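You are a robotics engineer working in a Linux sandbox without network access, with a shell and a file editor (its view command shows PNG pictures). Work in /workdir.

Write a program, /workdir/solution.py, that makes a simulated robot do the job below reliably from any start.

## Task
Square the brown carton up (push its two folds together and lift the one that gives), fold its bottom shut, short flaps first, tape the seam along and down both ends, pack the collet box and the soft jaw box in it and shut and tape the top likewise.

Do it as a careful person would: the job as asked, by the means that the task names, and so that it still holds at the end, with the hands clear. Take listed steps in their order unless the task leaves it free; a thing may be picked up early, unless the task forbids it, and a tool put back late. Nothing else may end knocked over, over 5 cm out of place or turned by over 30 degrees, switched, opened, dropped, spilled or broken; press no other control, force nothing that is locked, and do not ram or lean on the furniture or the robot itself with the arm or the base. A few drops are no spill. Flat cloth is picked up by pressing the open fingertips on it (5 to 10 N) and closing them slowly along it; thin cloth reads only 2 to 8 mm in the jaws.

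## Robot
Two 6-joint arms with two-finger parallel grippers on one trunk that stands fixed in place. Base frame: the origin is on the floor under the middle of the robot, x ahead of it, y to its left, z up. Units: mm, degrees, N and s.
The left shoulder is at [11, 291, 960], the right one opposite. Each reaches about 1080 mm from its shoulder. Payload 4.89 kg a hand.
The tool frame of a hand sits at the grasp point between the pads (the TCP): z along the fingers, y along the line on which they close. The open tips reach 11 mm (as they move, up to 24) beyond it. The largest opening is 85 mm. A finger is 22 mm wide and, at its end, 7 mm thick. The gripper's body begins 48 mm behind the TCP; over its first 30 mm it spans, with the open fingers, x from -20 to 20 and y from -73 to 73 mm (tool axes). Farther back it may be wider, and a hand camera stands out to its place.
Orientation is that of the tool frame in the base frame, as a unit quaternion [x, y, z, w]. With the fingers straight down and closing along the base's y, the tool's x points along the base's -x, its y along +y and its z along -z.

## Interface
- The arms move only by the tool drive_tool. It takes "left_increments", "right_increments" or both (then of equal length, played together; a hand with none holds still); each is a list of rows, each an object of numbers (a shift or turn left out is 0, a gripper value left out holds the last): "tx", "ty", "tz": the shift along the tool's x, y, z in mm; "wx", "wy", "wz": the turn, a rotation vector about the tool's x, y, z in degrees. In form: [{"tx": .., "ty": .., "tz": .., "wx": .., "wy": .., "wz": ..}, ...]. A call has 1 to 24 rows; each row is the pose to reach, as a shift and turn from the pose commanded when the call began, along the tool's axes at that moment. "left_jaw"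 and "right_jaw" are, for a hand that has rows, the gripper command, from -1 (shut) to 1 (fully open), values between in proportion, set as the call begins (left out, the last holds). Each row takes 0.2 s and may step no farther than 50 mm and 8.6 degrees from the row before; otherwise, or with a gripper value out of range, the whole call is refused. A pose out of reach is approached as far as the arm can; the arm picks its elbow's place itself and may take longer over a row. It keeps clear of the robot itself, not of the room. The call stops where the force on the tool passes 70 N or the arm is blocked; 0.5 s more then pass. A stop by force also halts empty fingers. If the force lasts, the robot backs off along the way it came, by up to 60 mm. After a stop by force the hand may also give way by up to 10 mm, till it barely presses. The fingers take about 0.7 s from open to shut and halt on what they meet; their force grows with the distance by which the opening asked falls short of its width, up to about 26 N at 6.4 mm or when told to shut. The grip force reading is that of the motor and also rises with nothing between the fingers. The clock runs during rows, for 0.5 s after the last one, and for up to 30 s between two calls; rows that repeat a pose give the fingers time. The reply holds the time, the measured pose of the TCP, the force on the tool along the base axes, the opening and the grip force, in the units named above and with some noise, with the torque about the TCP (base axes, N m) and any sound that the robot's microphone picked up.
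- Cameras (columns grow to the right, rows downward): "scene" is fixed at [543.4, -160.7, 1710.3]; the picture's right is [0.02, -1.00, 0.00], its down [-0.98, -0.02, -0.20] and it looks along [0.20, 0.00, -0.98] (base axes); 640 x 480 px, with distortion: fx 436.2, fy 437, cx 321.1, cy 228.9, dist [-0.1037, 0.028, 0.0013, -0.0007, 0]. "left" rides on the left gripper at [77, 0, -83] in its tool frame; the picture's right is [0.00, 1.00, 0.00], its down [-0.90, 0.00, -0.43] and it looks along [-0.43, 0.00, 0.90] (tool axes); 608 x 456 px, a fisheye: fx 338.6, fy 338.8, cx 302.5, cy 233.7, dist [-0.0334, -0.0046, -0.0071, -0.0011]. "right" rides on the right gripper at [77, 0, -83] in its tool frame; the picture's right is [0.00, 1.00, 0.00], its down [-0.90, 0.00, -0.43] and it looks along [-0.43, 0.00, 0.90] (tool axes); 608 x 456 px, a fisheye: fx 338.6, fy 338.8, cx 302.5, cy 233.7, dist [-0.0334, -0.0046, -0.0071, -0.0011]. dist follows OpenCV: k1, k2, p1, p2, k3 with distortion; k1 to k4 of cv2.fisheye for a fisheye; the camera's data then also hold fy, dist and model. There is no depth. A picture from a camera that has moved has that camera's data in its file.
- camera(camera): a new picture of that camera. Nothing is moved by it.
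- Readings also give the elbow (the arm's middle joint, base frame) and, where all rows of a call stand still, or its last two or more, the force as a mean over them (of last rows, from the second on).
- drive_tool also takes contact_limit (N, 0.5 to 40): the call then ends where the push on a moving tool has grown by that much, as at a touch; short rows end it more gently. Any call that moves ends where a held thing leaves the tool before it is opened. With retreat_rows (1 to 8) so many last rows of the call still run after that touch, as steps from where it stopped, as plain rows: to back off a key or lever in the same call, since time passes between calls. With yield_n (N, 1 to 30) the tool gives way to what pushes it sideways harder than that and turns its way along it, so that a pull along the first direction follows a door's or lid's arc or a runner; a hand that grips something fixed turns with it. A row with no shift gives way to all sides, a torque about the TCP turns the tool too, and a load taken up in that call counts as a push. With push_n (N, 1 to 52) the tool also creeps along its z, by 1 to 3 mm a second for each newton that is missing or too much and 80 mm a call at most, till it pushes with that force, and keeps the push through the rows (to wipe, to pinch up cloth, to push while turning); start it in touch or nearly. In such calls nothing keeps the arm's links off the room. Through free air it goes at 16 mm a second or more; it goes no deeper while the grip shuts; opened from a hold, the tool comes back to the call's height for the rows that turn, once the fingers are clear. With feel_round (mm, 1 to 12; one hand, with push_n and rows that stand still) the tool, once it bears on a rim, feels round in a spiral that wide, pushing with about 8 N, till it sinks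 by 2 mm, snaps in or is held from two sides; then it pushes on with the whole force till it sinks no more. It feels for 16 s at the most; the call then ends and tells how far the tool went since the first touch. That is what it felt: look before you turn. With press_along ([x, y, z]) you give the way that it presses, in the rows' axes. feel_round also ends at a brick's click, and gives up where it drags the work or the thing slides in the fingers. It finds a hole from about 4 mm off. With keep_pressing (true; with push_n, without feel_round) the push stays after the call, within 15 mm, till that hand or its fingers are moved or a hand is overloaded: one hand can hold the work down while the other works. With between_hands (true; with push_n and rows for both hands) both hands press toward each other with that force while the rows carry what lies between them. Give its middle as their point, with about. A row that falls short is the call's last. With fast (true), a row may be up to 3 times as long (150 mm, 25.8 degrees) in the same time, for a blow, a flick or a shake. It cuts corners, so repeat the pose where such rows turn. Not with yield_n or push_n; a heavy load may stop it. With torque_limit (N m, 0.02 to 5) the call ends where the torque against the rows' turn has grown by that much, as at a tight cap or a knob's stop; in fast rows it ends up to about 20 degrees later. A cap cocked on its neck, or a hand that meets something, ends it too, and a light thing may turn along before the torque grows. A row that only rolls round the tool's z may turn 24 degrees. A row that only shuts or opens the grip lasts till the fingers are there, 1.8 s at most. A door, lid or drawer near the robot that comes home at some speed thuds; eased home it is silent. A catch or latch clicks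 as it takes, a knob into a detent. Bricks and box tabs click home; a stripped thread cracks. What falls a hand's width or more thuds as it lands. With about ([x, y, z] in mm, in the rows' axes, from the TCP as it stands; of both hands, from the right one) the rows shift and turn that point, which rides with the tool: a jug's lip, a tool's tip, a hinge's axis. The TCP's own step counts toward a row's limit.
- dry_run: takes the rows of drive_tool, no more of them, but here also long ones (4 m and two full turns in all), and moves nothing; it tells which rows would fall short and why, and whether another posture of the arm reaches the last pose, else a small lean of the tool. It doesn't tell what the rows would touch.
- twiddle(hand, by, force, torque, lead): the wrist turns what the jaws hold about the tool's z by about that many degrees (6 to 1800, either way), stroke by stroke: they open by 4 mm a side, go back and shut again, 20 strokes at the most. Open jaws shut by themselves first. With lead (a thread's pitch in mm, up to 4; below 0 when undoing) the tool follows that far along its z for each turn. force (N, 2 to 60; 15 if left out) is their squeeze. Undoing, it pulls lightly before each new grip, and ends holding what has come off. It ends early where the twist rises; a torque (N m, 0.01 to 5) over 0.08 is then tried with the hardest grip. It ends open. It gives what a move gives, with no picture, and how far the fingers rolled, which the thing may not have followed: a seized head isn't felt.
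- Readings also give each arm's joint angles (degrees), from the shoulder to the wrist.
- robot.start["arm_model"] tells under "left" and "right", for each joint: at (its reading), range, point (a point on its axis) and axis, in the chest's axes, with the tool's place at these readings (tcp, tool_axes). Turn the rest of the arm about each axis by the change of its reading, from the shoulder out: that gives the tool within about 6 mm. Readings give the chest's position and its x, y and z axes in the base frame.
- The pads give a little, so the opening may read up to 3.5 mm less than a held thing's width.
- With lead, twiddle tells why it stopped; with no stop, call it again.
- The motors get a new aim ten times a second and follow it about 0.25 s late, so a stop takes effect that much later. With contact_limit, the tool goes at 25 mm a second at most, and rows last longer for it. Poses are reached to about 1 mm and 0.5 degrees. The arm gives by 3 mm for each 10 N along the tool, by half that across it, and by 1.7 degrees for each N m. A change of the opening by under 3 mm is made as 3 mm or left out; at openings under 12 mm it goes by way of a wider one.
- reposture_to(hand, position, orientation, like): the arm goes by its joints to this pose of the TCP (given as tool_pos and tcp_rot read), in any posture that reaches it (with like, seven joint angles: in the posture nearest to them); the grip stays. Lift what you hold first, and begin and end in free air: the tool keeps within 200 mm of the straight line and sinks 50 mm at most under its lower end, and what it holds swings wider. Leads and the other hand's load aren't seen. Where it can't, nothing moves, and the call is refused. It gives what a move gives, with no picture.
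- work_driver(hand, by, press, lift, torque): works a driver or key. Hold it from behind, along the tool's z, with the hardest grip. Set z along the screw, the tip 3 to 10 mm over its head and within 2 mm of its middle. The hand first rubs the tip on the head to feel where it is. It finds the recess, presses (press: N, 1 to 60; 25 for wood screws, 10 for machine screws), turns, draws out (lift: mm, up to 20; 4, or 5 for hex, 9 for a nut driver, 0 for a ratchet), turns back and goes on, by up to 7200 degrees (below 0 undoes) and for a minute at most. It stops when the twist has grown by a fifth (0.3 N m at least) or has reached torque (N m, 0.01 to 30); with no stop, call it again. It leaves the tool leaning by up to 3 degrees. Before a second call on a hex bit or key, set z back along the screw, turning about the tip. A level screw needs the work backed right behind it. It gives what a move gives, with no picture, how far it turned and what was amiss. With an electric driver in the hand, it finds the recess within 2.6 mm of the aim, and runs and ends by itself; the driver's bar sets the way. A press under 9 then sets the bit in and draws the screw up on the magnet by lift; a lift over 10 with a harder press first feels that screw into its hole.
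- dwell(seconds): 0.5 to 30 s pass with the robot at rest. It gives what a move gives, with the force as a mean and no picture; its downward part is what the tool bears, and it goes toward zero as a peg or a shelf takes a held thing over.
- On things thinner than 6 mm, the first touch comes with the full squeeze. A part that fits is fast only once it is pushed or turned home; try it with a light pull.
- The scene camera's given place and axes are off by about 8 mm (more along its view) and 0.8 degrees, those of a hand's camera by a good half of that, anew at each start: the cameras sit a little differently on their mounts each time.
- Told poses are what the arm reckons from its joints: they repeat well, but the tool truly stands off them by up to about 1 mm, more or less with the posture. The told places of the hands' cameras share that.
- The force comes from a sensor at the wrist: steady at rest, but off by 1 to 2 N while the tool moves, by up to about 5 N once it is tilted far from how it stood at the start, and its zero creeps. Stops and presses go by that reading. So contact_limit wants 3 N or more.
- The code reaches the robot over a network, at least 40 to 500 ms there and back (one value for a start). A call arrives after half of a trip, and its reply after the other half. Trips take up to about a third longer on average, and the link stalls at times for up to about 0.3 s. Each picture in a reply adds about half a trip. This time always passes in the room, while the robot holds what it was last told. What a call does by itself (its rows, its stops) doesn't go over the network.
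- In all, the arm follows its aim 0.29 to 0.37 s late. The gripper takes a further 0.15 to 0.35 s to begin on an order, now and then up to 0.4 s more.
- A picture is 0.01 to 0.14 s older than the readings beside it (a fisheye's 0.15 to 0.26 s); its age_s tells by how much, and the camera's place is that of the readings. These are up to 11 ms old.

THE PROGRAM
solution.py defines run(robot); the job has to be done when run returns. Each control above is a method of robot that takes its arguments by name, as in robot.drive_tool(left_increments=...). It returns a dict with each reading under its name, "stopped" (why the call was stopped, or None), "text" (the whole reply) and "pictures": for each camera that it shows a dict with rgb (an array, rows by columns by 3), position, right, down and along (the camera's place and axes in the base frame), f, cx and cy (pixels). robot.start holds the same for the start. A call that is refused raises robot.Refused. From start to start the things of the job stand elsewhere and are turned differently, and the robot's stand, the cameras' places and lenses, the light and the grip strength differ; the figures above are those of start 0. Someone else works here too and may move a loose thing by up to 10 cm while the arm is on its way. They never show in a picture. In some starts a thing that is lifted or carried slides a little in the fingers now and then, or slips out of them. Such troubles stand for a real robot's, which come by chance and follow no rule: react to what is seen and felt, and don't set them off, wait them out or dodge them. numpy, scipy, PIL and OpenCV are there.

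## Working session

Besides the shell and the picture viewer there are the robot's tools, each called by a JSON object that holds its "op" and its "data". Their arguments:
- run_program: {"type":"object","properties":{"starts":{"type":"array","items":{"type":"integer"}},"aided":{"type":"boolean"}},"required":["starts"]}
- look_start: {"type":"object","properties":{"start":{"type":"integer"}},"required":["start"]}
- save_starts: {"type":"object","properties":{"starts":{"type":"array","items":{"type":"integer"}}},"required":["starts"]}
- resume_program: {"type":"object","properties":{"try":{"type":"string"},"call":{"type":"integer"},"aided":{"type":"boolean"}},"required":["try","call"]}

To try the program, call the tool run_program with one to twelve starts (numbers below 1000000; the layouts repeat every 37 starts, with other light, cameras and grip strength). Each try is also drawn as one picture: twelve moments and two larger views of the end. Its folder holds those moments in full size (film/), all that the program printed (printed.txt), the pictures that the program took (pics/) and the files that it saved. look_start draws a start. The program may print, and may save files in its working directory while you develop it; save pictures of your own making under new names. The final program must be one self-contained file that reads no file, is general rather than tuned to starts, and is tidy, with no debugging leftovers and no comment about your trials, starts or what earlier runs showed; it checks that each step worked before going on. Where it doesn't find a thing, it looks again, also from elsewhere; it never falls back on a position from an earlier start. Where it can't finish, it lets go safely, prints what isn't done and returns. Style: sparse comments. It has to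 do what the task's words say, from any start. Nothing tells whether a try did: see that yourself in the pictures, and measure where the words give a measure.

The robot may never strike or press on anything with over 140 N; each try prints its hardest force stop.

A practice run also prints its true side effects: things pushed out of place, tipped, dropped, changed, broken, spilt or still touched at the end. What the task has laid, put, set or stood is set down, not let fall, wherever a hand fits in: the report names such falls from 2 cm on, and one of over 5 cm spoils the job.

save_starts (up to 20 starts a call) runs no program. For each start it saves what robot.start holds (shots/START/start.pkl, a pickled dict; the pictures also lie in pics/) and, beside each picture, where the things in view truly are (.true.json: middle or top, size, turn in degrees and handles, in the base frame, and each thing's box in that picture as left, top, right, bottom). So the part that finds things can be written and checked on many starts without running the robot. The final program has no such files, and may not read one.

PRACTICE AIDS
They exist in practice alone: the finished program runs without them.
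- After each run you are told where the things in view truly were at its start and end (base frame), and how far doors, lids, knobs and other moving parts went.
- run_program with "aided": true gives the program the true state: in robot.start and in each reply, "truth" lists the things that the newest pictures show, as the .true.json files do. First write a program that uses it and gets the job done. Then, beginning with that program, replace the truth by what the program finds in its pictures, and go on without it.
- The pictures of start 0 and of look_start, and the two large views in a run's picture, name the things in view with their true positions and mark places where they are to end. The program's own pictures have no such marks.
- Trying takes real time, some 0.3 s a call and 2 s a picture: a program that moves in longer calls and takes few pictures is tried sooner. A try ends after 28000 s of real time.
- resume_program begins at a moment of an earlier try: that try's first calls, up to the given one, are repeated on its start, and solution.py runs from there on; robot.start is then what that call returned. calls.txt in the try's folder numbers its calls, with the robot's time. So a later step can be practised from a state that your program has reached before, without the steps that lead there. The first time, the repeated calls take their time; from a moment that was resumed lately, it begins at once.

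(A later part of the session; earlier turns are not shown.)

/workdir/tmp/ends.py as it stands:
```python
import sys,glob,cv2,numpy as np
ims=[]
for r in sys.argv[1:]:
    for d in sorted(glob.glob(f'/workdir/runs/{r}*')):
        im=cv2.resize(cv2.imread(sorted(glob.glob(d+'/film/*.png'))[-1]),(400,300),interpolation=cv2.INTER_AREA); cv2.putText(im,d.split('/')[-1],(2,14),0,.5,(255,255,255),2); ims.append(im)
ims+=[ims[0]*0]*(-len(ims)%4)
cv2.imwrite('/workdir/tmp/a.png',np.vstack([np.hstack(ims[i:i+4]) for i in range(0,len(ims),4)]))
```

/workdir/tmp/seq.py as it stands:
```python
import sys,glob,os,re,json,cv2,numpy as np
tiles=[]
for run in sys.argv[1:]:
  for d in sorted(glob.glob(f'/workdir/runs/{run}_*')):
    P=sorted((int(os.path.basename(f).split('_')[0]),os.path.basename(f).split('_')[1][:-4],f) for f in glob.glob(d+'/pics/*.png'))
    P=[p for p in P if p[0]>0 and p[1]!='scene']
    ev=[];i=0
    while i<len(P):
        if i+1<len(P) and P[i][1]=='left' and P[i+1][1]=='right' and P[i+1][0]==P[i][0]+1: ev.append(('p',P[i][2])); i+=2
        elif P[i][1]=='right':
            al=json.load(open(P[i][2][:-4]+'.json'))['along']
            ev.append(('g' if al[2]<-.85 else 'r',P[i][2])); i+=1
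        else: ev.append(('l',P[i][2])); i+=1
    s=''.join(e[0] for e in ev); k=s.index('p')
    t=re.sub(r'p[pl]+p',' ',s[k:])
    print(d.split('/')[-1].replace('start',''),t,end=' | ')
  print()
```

{"op": "run_program", "data": {"starts": [360,361,362,363,364,365,366,367,368,369,370,371]}}

```text
start 360: the program ran to its end; ended at 1063 s after 432 calls; force stops 0; side effects: none; picture: runs/084_start360/film.png
truly, at the start (base frame, mm): brown carton middle [801.0, -7.0, 742.0], turned -47.0 degrees; collet box middle [603.0, 211.0, 758.0], turned -97.0 degrees; brown carton inside top [769.0, -38.0, 813.0], turned -47.0 degrees; soft jaw box middle [746.0, 283.0, 760.0], turned 82.0 degrees; brown carton left bottom flap middle [721.0, -42.0, 748.0], turned to 0.0 degrees (shut 90.0, open 0.0); brown carton front bottom flap middle [738.0, -66.0, 742.0], turned to 0.0 degrees (shut 90.0, open 0.0); brown carton back bottom flap middle [834.0, -168.0, 751.0], turned to 0.0 degrees (shut 90.0, open 0.0); brown carton left wall middle [781.0, 15.0, 748.0], turned to 2.0 degrees (shut 90.0, open 0.0); brown carton left top flap middle [841.0, 71.0, 748.0], turned to 0.0 degrees (shut 90.0, open 0.0); brown carton front top flap middle [864.0, 52.0, 742.0], turned to 0.0 degrees (shut 90.0, open 0.0)
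truly, at the end (base frame, mm): brown carton middle [742.0, 9.0, 792.0], turned -45.0 degrees
truly, parts that move: brown carton left bottom flap turns from 90 (shut) to 0 (open) degrees: 0 at the start, 0 to 143.2 on the way, 89.7 at the end; brown carton front bottom flap turns from 90 (shut) to 0 (open) degrees: 0 at the start, 0 to 90.3 on the way, 90 at the end; brown carton back bottom flap turns from 90 (shut) to 0 (open) degrees: 0 at the start, 0 to 90.3 on the way, 90 at the end; brown carton left wall turns from 90 (shut) to 0 (open) degrees: 2 at the start, 2 to 135 on the way, 88.9 at the end; brown carton left top flap turns from 90 (shut) to 0 (open) degrees: 0 at the start, 0 to 115.5 on the way, 89.8 at the end; brown carton front top flap turns from 90 (shut) to 0 (open) degrees: 0 at the start, -49.3 to 90.3 on the way, 90.2 at the end; brown carton back wall turns from 90 (shut) to 0 (open) degrees: 178 at the start, 45 to 178 on the way, 91.1 at the end; brown carton back top flap turns from 90 (shut) to 0 (open) degrees: 0 at the start, -42.3 to 90.3 on the way, 90.1 at the end
The carton is packed and taped.

start 361: the program ran to its end; ended at 1197 s after 462 calls; force stops 0; side effects: none; picture: runs/084_start361/film.png
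truly, at the start (base frame, mm): brown carton middle [703.0, -188.0, 742.0], turned -40.0 degrees; collet box middle [546.0, -26.0, 758.0], turned 159.0 degrees; brown carton inside top [675.0, -222.0, 813.0], turned -40.0 degrees; soft jaw box middle [533.0, 109.0, 760.0], turned 46.0 degrees; brown carton back bottom flap middle [756.0, -344.0, 751.0], turned to 0.0 degrees (shut 90.0, open 0.0); brown carton front bottom flap middle [648.0, -254.0, 742.0], turned to 0.0 degrees (shut 90.0, open 0.0); brown carton left bottom flap middle [628.0, -232.0, 748.0], turned to 0.0 degrees (shut 90.0, open 0.0); brown carton back wall middle [811.0, -277.0, 751.0], turned to 178.0 degrees (shut 90.0, open 0.0); brown carton left top flap middle [733.0, -105.0, 748.0], turned to 0.0 degrees (shut 90.0, open 0.0); brown carton left wall middle [680.0, -169.0, 748.0], turned to 2.0 degrees (shut 90.0, open 0.0); brown carton front top flap middle [758.0, -121.0, 742.0], turned to 0.0 degrees (shut 90.0, open 0.0)
truly, at the end (base frame, mm): brown carton middle [743.0, 14.0, 792.0], turned -45.0 degrees
truly, parts that move: brown carton back bottom flap turns from 90 (shut) to 0 (open) degrees: 0 at the start, 0 to 90.3 on the way, 90 at the end; brown carton front bottom flap turns from 90 (shut) to 0 (open) degrees: 0 at the start, 0 to 90.3 on the way, 90 at the end; brown carton left bottom flap turns from 90 (shut) to 0 (open) degrees: 0 at the start, 0 to 149.2 on the way, 89.7 at the end; brown carton back wall turns from 90 (shut) to 0 (open) degrees: 178 at the start, 45 to 178 on the way, 92.3 at the end; brown carton left top flap turns from 90 (shut) to 0 (open) degrees: 0 at the start, 0 to 117.8 on the way, 89.8 at the end; brown carton left wall turns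 from 90 (shut) to 0 (open) degrees: 2 at the start, 2 to 135 on the way, 87.7 at the end; brown carton front top flap turns from 90 (shut) to 0 (open) degrees: 0 at the start, -43.2 to 90.2 on the way, 90.1 at the end; brown carton back top flap turns from 90 (shut) to 0 (open) degrees: 0 at the start, -46.9 to 90.3 on the way, 90 at the end
The carton is packed and taped.

start 362: the program ran to its end; ended at 1030 s after 433 calls; force stops 0; side effects: none; picture: runs/084_start362/film.png
truly, at the start (base frame, mm): brown carton middle [709.0, -82.0, 742.0], turned -26.0 degrees; collet box middle [575.0, 49.0, 758.0], turned 111.0 degrees; brown carton inside top [689.0, -122.0, 813.0], turned -26.0 degrees; soft jaw box middle [568.0, 212.0, 760.0], turned -10.0 degrees; brown carton back bottom flap middle [797.0, -221.0, 751.0], turned to 0.0 degrees (shut 90.0, open 0.0); brown carton front bottom flap middle [671.0, -159.0, 742.0], turned to 0.0 degrees (shut 90.0, open 0.0); brown carton left bottom flap middle [646.0, -143.0, 748.0], turned to 0.0 degrees (shut 90.0, open 0.0); brown carton back wall middle [835.0, -143.0, 751.0], turned to 178.0 degrees (shut 90.0, open 0.0); brown carton left wall middle [682.0, -69.0, 748.0], turned to 2.0 degrees (shut 90.0, open 0.0); brown carton left top flap middle [718.0, 5.0, 748.0], turned to 0.0 degrees (shut 90.0, open 0.0); brown carton back top flap middle [873.0, -66.0, 751.0], turned to 0.0 degrees (shut 90.0, open 0.0); brown carton front top flap middle [747.0, -4.0, 742.0], turned to 0.0 degrees (shut 90.0, open 0.0); red tape gun middle [1044.0, -282.0, 769.0], turned 33.0 degrees
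truly, at the end (base frame, mm): brown carton middle [740.0, 8.0, 792.0], turned -46.0 degrees
truly, parts that move: brown carton back bottom flap turns from 90 (shut) to 0 (open) degrees: 0 at the start, 0 to 90.3 on the way, 90 at the end; brown carton front bottom flap turns from 90 (shut) to 0 (open) degrees: 0 at the start, 0 to 90.4 on the way, 90 at the end; brown carton left bottom flap turns from 90 (shut) to 0 (open) degrees: 0 at the start, 0 to 151.2 on the way, 89.7 at the end; brown carton back wall turns from 90 (shut) to 0 (open) degrees: 178 at the start, 45 to 178 on the way, 92 at the end; brown carton left wall turns from 90 (shut) to 0 (open) degrees: 2 at the start, 2 to 135 on the way, 88 at the end; brown carton left top flap turns from 90 (shut) to 0 (open) degrees: 0 at the start, 0 to 115.1 on the way, 89.9 at the end; brown carton back top flap turns from 90 (shut) to 0 (open) degrees: 0 at the start, -41.7 to 90.3 on the way, 90.1 at the end; brown carton front top flap turns from 90 (shut) to 0 (open) degrees: 0 at the start, -48.4 to 90.3 on the way, 90.2 at the end
The carton is packed and taped.

start 363: the program ran to its end; ended at 1126 s after 463 calls; force stops 0; side effects: none; picture: runs/084_start363/film.png
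truly, at the start (base frame, mm): brown carton middle [668.0, -169.0, 742.0], turned -33.0 degrees; collet box middle [520.0, 4.0, 758.0], turned -23.0 degrees; brown carton inside top [644.0, -207.0, 813.0], turned -33.0 degrees; soft jaw box middle [650.0, 87.0, 760.0], turned -120.0 degrees; brown carton left bottom flap middle [598.0, -223.0, 748.0], turned to 0.0 degrees (shut 90.0, open 0.0); brown carton front bottom flap middle [622.0, -242.0, 742.0], turned to 0.0 degrees (shut 90.0, open 0.0); brown carton back bottom flap middle [740.0, -318.0, 751.0], turned to 0.0 degrees (shut 90.0, open 0.0); brown carton left wall middle [643.0, -153.0, 748.0], turned to 2.0 degrees (shut 90.0, open 0.0); brown carton back wall middle [786.0, -245.0, 751.0], turned to 178.0 degrees (shut 90.0, open 0.0); brown carton left top flap middle [687.0, -84.0, 748.0], turned to 0.0 degrees (shut 90.0, open 0.0); brown carton front top flap middle [715.0, -97.0, 742.0], turned to 0.0 degrees (shut 90.0, open 0.0); brown carton back top flap middle [833.0, -172.0, 751.0], turned to 0.0 degrees (shut 90.0, open 0.0)
truly, at the end (base frame, mm): brown carton middle [734.0, -8.0, 792.0], turned -46.0 degrees
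truly, parts that move: brown carton left bottom flap turns from 90 (shut) to 0 (open) degrees: 0 at the start, 0 to 149.9 on the way, 89.7 at the end; brown carton front bottom flap turns from 90 (shut) to 0 (open) degrees: 0 at the start, 0 to 90.3 on the way, 90 at the end; brown carton back bottom flap turns from 90 (shut) to 0 (open) degrees: 0 at the start, 0 to 90.3 on the way, 90 at the end; brown carton left wall turns from 90 (shut) to 0 (open) degrees: 2 at the start, 2 to 135 on the way, 88.1 at the end; brown carton back wall turns from 90 (shut) to 0 (open) degrees: 178 at the start, 45 to 178 on the way, 91.9 at the end; brown carton left top flap turns from 90 (shut) to 0 (open) degrees: 0 at the start, 0 to 117.4 on the way, 89.9 at the end; brown carton front top flap turns from 90 (shut) to 0 (open) degrees: 0 at the start, -42.1 to 90.3 on the way, 90.2 at the end; brown carton back top flap turns from 90 (shut) to 0 (open) degrees: 0 at the start, -48.8 to 90.3 on the way, 90.1 at the end
The carton is packed and taped.

start 364: the program ran to its end; ended at 1325 s after 511 calls; force stops 0; side effects: none; picture: runs/084_start364/film.png
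truly, at the start (base frame, mm): brown carton middle [765.0, -285.0, 742.0], turned -26.0 degrees; collet box middle [636.0, -112.0, 758.0], turned 119.0 degrees; brown carton inside top [745.0, -325.0, 813.0], turned -26.0 degrees; soft jaw box middle [667.0, 36.0, 760.0], turned 138.0 degrees; brown carton left bottom flap middle [701.0, -345.0, 748.0], turned to 0.0 degrees (shut 90.0, open 0.0); brown carton front bottom flap middle [727.0, -362.0, 742.0], turned to 0.0 degrees (shut 90.0, open 0.0); brown carton back bottom flap middle [852.0, -424.0, 751.0], turned to 0.0 degrees (shut 90.0, open 0.0); brown carton left wall middle [738.0, -271.0, 748.0], turned to 2.0 degrees (shut 90.0, open 0.0)
truly, at the end (base frame, mm): brown carton middle [684.0, 1.0, 792.0], turned -43.0 degrees
truly, parts that move: brown carton left bottom flap turns from 90 (shut) to 0 (open) degrees: 0 at the start, 0 to 149.2 on the way, 89.7 at the end; brown carton front bottom flap turns from 90 (shut) to 0 (open) degrees: 0 at the start, 0 to 90.4 on the way, 90 at the end; brown carton back bottom flap turns from 90 (shut) to 0 (open) degrees: 0 at the start, 0 to 90.4 on the way, 90 at the end; brown carton left wall turns from 90 (shut) to 0 (open) degrees: 2 at the start, 2 to 135 on the way, 88 at the end; brown carton left top flap turns from 90 (shut) to 0 (open) degrees: 0 at the start, 0 to 117.9 on the way, 89.9 at the end; brown carton front top flap turns from 90 (shut) to 0 (open) degrees: 0 at the start, -51.5 to 90.3 on the way, 90.2 at the end; brown carton back top flap turns from 90 (shut) to 0 (open) degrees: 0 at the start, -40.3 to 90.3 on the way, 90.1 at the end; brown carton back wall turns from 90 (shut) to 0 (open) degrees: 178 at the start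, 45 to 178 on the way, 92 at the end
The carton is packed and taped.

start 365: the program ran to its end; ended at 1070 s after 466 calls; force stops 0; side effects: none; picture: runs/084_start365/film.png
truly, at the start (base frame, mm): brown carton middle [755.0, -193.0, 742.0], turned -33.0 degrees; collet box middle [674.0, 10.0, 758.0], turned -143.0 degrees; brown carton inside top [731.0, -231.0, 813.0], turned -33.0 degrees; soft jaw box middle [730.0, 138.0, 760.0], turned 114.0 degrees; brown carton left bottom flap middle [685.0, -246.0, 748.0], turned to 0.0 degrees (shut 90.0, open 0.0); brown carton front bottom flap middle [708.0, -266.0, 742.0], turned to 0.0 degrees (shut 90.0, open 0.0); brown carton left wall middle [729.0, -177.0, 748.0], turned to 2.0 degrees (shut 90.0, open 0.0); brown carton back bottom flap middle [826.0, -342.0, 751.0], turned to 0.0 degrees (shut 90.0, open 0.0); brown carton back wall middle [872.0, -269.0, 751.0], turned to 178.0 degrees (shut 90.0, open 0.0); brown carton left top flap middle [774.0, -108.0, 748.0], turned to 0.0 degrees (shut 90.0, open 0.0); brown carton front top flap middle [801.0, -121.0, 742.0], turned to 0.0 degrees (shut 90.0, open 0.0)
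truly, at the end (base frame, mm): brown carton middle [747.0, 16.0, 792.0], turned -44.0 degrees
truly, parts that move: brown carton left bottom flap turns from 90 (shut) to 0 (open) degrees: 0 at the start, 0 to 148.3 on the way, 89.7 at the end; brown carton front bottom flap turns from 90 (shut) to 0 (open) degrees: 0 at the start, 0 to 90.4 on the way, 90 at the end; brown carton left wall turns from 90 (shut) to 0 (open) degrees: 2 at the start, 2 to 135 on the way, 88.1 at the end; brown carton back bottom flap turns from 90 (shut) to 0 (open) degrees: 0 at the start, 0 to 90.3 on the way, 90 at the end; brown carton back wall turns from 90 (shut) to 0 (open) degrees: 178 at the start, 45 to 178 on the way, 91.9 at the end; brown carton left top flap turns from 90 (shut) to 0 (open) degrees: 0 at the start, 0 to 118.4 on the way, 89.7 at the end; brown carton front top flap turns from 90 (shut) to 0 (open) degrees: 0 at the start, -42 to 90.1 on the way, 90 at the end; brown carton back top flap turns from 90 (shut) to 0 (open) degrees: 0 at the start, -48.8 to 90.3 on the way, 90 at the end
The carton is packed and taped.

start 366: the program ran to its end; ended at 1071 s after 451 calls; force stops 0; side effects: none; picture: runs/084_start366/film.png
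truly, at the start (base frame, mm): brown carton middle [793.0, -106.0, 742.0], turned -73.0 degrees; collet box middle [553.0, -34.0, 758.0], turned 121.0 degrees; brown carton inside top [751.0, -119.0, 813.0], turned -73.0 degrees; soft jaw box middle [672.0, 106.0, 760.0], turned -85.0 degrees; brown carton back bottom flap middle [752.0, -265.0, 751.0], turned to 0.0 degrees (shut 90.0, open 0.0); brown carton back wall middle [834.0, -240.0, 751.0], turned to 178.0 degrees (shut 90.0, open 0.0); brown carton front bottom flap middle [711.0, -132.0, 742.0], turned to 0.0 degrees (shut 90.0, open 0.0); brown carton left bottom flap middle [706.0, -102.0, 748.0], turned to 0.0 degrees (shut 90.0, open 0.0)
truly, at the end (base frame, mm): brown carton middle [732.0, -12.0, 792.0], turned -46.0 degrees
truly, parts that move: brown carton back bottom flap turns from 90 (shut) to 0 (open) degrees: 0 at the start, 0 to 90.4 on the way, 90 at the end; brown carton back wall turns from 90 (shut) to 0 (open) degrees: 178 at the start, 45 to 178 on the way, 92.1 at the end; brown carton front bottom flap turns from 90 (shut) to 0 (open) degrees: 0 at the start, 0 to 90.3 on the way, 90 at the end; brown carton left bottom flap turns from 90 (shut) to 0 (open) degrees: 0 at the start, 0 to 153 on the way, 89.7 at the end; brown carton left wall turns from 90 (shut) to 0 (open) degrees: 2 at the start, 2 to 135 on the way, 87.9 at the end; brown carton left top flap turns from 90 (shut) to 0 (open) degrees: 0 at the start, 0 to 116.6 on the way, 89.9 at the end; brown carton front top flap turns from 90 (shut) to 0 (open) degrees: 0 at the start, -41.8 to 90.3 on the way, 90.3 at the end; brown carton back top flap turns from 90 (shut) to 0 (open) degrees: 0 at the start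, -49.7 to 90.3 on the way, 90 at the end
The carton is packed and taped.

start 367: the program ran to its end; ended at 1008 s after 428 calls; force stops 0; side effects: none; picture: runs/084_start367/film.png
truly, at the start (base frame, mm): brown carton middle [835.0, -121.0, 742.0], turned -57.0 degrees; collet box middle [620.0, -30.0, 758.0], turned 3.0 degrees; brown carton inside top [797.0, -145.0, 813.0], turned -57.0 degrees; soft jaw box middle [716.0, 56.0, 760.0], turned 103.0 degrees; brown carton back bottom flap middle [837.0, -285.0, 751.0], turned to 0.0 degrees (shut 90.0, open 0.0); brown carton right bottom flap middle [857.0, -308.0, 744.0], turned to -0.0 degrees (shut 90.0, open 0.0); brown carton front bottom flap middle [762.0, -167.0, 742.0], turned to 0.0 degrees (shut 90.0, open 0.0); brown carton left bottom flap middle [749.0, -140.0, 748.0], turned to 0.0 degrees (shut 90.0, open 0.0); brown carton back wall middle [910.0, -239.0, 751.0], turned to 178.0 degrees (shut 90.0, open 0.0); brown carton right wall middle [926.0, -264.0, 744.0], turned to 2.0 degrees (shut 90.0, open 0.0); brown carton left wall middle [818.0, -95.0, 748.0], turned to 2.0 degrees (shut 90.0, open 0.0); leaflet middle [1009.0, 114.0, 873.0], turned -57.0 degrees
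truly, at the end (base frame, mm): brown carton middle [745.0, 15.0, 792.0], turned -46.0 degrees
truly, parts that move: brown carton back bottom flap turns from 90 (shut) to 0 (open) degrees: 0 at the start, 0 to 90.4 on the way, 90 at the end; brown carton right bottom flap turns from 90 (shut) to 0 (open) degrees: -0 at the start, -0 to 152 on the way, 89.7 at the end; brown carton front bottom flap turns from 90 (shut) to 0 (open) degrees: 0 at the start, 0 to 90.4 on the way, 90 at the end; brown carton left bottom flap turns from 90 (shut) to 0 (open) degrees: 0 at the start, 0 to 149.8 on the way, 89.7 at the end; brown carton back wall turns from 90 (shut) to 0 (open) degrees: 178 at the start, 45 to 178 on the way, 92.3 at the end; brown carton right wall turns from 90 (shut) to 0 (open) degrees: 2 at the start, 2 to 135 on the way, 87.7 at the end; brown carton left wall turns from 90 (shut) to 0 (open) degrees: 2 at the start, 2 to 135 on the way, 87.7 at the end; brown carton left top flap turns from 90 (shut) to 0 (open) degrees: 0 at the start, 0 to 115.6 on the way, 89.9 at the end
The carton is packed and taped.

start 368: the program ran to its end; ended at 1167 s after 435 calls; force stops 0; side effects: none; picture: runs/084_start368/film.png
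truly, at the start (base frame, mm): brown carton middle [753.0, -95.0, 742.0], turned -45.0 degrees; collet box middle [518.0, 109.0, 758.0], turned -49.0 degrees; brown carton inside top [722.0, -127.0, 813.0], turned -45.0 degrees; soft jaw box middle [581.0, -29.0, 760.0], turned -29.0 degrees; brown carton left bottom flap middle [673.0, -132.0, 748.0], turned to 0.0 degrees (shut 90.0, open 0.0); brown carton front bottom flap middle [692.0, -157.0, 742.0], turned to 0.0 degrees (shut 90.0, open 0.0); brown carton back bottom flap middle [791.0, -255.0, 751.0], turned to 0.0 degrees (shut 90.0, open 0.0); brown carton right bottom flap middle [815.0, -274.0, 744.0], turned to -0.0 degrees (shut 90.0, open 0.0); brown carton left wall middle [732.0, -74.0, 748.0], turned to 2.0 degrees (shut 90.0, open 0.0); brown carton left top flap middle [790.0, -16.0, 748.0], turned to 0.0 degrees (shut 90.0, open 0.0)
truly, at the end (base frame, mm): brown carton middle [744.0, 16.0, 792.0], turned -45.0 degrees
truly, parts that move: brown carton left bottom flap turns from 90 (shut) to 0 (open) degrees: 0 at the start, 0 to 151.6 on the way, 89.7 at the end; brown carton front bottom flap turns from 90 (shut) to 0 (open) degrees: 0 at the start, 0 to 90.4 on the way, 90 at the end; brown carton back bottom flap turns from 90 (shut) to 0 (open) degrees: 0 at the start, 0 to 90.4 on the way, 90 at the end; brown carton right bottom flap turns from 90 (shut) to 0 (open) degrees: -0 at the start, -0 to 147.9 on the way, 89.7 at the end; brown carton left wall turns from 90 (shut) to 0 (open) degrees: 2 at the start, 2 to 135 on the way, 87.9 at the end; brown carton left top flap turns from 90 (shut) to 0 (open) degrees: 0 at the start, 0 to 115.9 on the way, 89.9 at the end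; brown carton front top flap turns from 90 (shut) to 0 (open) degrees: 0 at the start, -42.7 to 90.3 on the way, 90.2 at the end; brown carton back wall turns from 90 (shut) to 0 (open) degrees: 178 at the start, 45 to 178 on the way, 92.1 at the end
The carton is packed and taped.

start 369: the program ran to its end; ended at 1156 s after 487 calls; force stops 0; side effects: none; picture: runs/084_start369/film.png
truly, at the start (base frame, mm): brown carton middle [755.0, -54.0, 742.0], turned -24.0 degrees; collet box middle [604.0, 108.0, 758.0], turned 41.0 degrees; brown carton inside top [737.0, -94.0, 813.0], turned -24.0 degrees; soft jaw box middle [715.0, 205.0, 760.0], turned -174.0 degrees; brown carton left bottom flap middle [694.0, -117.0, 748.0], turned to 0.0 degrees (shut 90.0, open 0.0); brown carton front bottom flap middle [720.0, -132.0, 742.0], turned to 0.0 degrees (shut 90.0, open 0.0); brown carton left wall middle [728.0, -41.0, 748.0], turned to 2.0 degrees (shut 90.0, open 0.0); brown carton left top flap middle [762.0, 34.0, 748.0], turned to 0.0 degrees (shut 90.0, open 0.0); brown carton back bottom flap middle [848.0, -190.0, 751.0], turned to 0.0 degrees (shut 90.0, open 0.0); brown carton front top flap middle [791.0, 25.0, 742.0], turned to 0.0 degrees (shut 90.0, open 0.0)
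truly, at the end (base frame, mm): brown carton middle [715.0, 128.0, 792.0], turned -45.0 degrees
truly, parts that move: brown carton left bottom flap turns from 90 (shut) to 0 (open) degrees: 0 at the start, 0 to 143.4 on the way, 89.7 at the end; brown carton front bottom flap turns from 90 (shut) to 0 (open) degrees: 0 at the start, 0 to 90.4 on the way, 90 at the end; brown carton left wall turns from 90 (shut) to 0 (open) degrees: 2 at the start, 2 to 135 on the way, 88.9 at the end; brown carton left top flap turns from 90 (shut) to 0 (open) degrees: 0 at the start, 0 to 116.2 on the way, 89.7 at the end; brown carton back bottom flap turns from 90 (shut) to 0 (open) degrees: 0 at the start, 0 to 90.3 on the way, 90 at the end; brown carton front top flap turns from 90 (shut) to 0 (open) degrees: 0 at the start, -41.2 to 90 on the way, 90 at the end; brown carton back wall turns from 90 (shut) to 0 (open) degrees: 178 at the start, 45 to 178 on the way, 91.1 at the end; brown carton back top flap turns from 90 (shut) to 0 (open) degrees: 0 at the start, -49.4 to 90 on the way, 89.9 at the end
The carton is packed and taped.

start 370: the program ran to its end; ended at 1065 s after 438 calls; force stops 0; side effects: none; picture: runs/084_start370/film.png
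truly, at the start (base frame, mm): brown carton middle [745.0, -153.0, 742.0], turned -17.0 degrees; collet box middle [561.0, -58.0, 758.0], turned -160.0 degrees; brown carton inside top [732.0, -195.0, 813.0], turned -17.0 degrees; soft jaw box middle [651.0, 144.0, 760.0], turned 19.0 degrees; brown carton left bottom flap middle [692.0, -223.0, 748.0], turned to 0.0 degrees (shut 90.0, open 0.0); brown carton front bottom flap middle [719.0, -235.0, 742.0], turned to 0.0 degrees (shut 90.0, open 0.0); brown carton left wall middle [716.0, -144.0, 748.0], turned to 2.0 degrees (shut 90.0, open 0.0); brown carton back bottom flap middle [853.0, -276.0, 751.0], turned to 0.0 degrees (shut 90.0, open 0.0); brown carton left top flap middle [740.0, -65.0, 748.0], turned to 0.0 degrees (shut 90.0, open 0.0); brown carton front top flap middle [770.0, -70.0, 742.0], turned to 0.0 degrees (shut 90.0, open 0.0)
truly, at the end (base frame, mm): brown carton middle [723.0, -19.0, 792.0], turned -46.0 degrees
truly, parts that move: brown carton left bottom flap turns from 90 (shut) to 0 (open) degrees: 0 at the start, 0 to 147.2 on the way, 89.7 at the end; brown carton front bottom flap turns from 90 (shut) to 0 (open) degrees: 0 at the start, 0 to 90.4 on the way, 90 at the end; brown carton left wall turns from 90 (shut) to 0 (open) degrees: 2 at the start, 2 to 135 on the way, 87.9 at the end; brown carton back bottom flap turns from 90 (shut) to 0 (open) degrees: 0 at the start, 0 to 90.3 on the way, 90 at the end; brown carton left top flap turns from 90 (shut) to 0 (open) degrees: 0 at the start, 0 to 117.7 on the way, 89.9 at the end; brown carton front top flap turns from 90 (shut) to 0 (open) degrees: 0 at the start, -43.9 to 90.3 on the way, 90.2 at the end; brown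 carton back wall turns from 90 (shut) to 0 (open) degrees: 178 at the start, 45 to 178 on the way, 92.1 at the end; brown carton back top flap turns from 90 (shut) to 0 (open) degrees: 0 at the start, -47.9 to 90.3 on the way, 90.1 at the end
The carton is packed and taped.

start 371: the program ran to its end; ended at 1255 s after 484 calls; force stops 0; side effects: none; picture: runs/084_start371/film.png
truly, at the start (base frame, mm): brown carton middle [756.0, -222.0, 742.0], turned -28.0 degrees; collet box middle [498.0, 45.0, 758.0], turned 177.0 degrees; brown carton inside top [734.0, -261.0, 813.0], turned -28.0 degrees; soft jaw box middle [653.0, -27.0, 760.0], turned -6.0 degrees; brown carton left bottom flap middle [690.0, -280.0, 748.0], turned to 0.0 degrees (shut 90.0, open 0.0); brown carton front bottom flap middle [715.0, -298.0, 742.0], turned to 0.0 degrees (shut 90.0, open 0.0); brown carton left wall middle [729.0, -208.0, 748.0], turned to 2.0 degrees (shut 90.0, open 0.0); brown carton back bottom flap middle [838.0, -364.0, 751.0], turned to 0.0 degrees (shut 90.0, open 0.0); brown carton left top flap middle [768.0, -135.0, 748.0], turned to 0.0 degrees (shut 90.0, open 0.0); brown carton front top flap middle [796.0, -146.0, 742.0], turned to 0.0 degrees (shut 90.0, open 0.0); brown carton back wall middle [879.0, -288.0, 751.0], turned to 178.0 degrees (shut 90.0, open 0.0); leaflet middle [929.0, 84.0, 873.0], turned -47.0 degrees
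truly, at the end (base frame, mm): brown carton middle [673.0, -25.0, 792.0], turned -44.0 degrees
truly, parts that move: brown carton left bottom flap turns from 90 (shut) to 0 (open) degrees: 0 at the start, 0 to 155.6 on the way, 89.7 at the end; brown carton front bottom flap turns from 90 (shut) to 0 (open) degrees: 0 at the start, 0 to 90.4 on the way, 90 at the end; brown carton left wall turns from 90 (shut) to 0 (open) degrees: 2 at the start, 2 to 135 on the way, 88.6 at the end; brown carton back bottom flap turns from 90 (shut) to 0 (open) degrees: 0 at the start, 0 to 90.4 on the way, 90 at the end; brown carton left top flap turns from 90 (shut) to 0 (open) degrees: 0 at the start, 0 to 118.5 on the way, 89.9 at the end; brown carton front top flap turns from 90 (shut) to 0 (open) degrees: 0 at the start, -43.1 to 90.3 on the way, 90.2 at the end; brown carton back wall turns from 90 (shut) to 0 (open) degrees: 178 at the start, 45 to 178 on the way, 91.4 at the end; brown carton back top flap turns from 90 (shut) to 0 (open) degrees: 0 at the start, -47.9 to 90.3 on the way, 90.1 at the end
The carton is packed and taped.
```

```bash
cd /workdir; python3 tmp/seq.py 084; python3 tmp/ver.py 084 >/dev/null; python3 tmp/ends.py 084
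```

```text
084_360  ggrlrrrrpg grlrrrrpgg | 084_361  ggrlrrrrpg grlrrrrpgg | 084_362  grlrrrrpg grlrrrrpg | 084_363  ggrlrrrrpgg grlrrrrpgg | 084_364  ggrlrrrrpg grlrrrrpgg | 084_365  ggrlrrrrpg grlrrrrpgg | 084_366  ggrlrrrrpg grlrrrrpgg | 084_367  grlrrrrpg grlrrrrpg | 084_368  grlrrrrpg grlrrrrpg | 084_369  ggrlrrrrpgg grgrlrrrrpgg | 084_370  grlrrrrpg grlrrrrpg | 084_371  ggrlrrrrpg grlrrrrpgg | 
```

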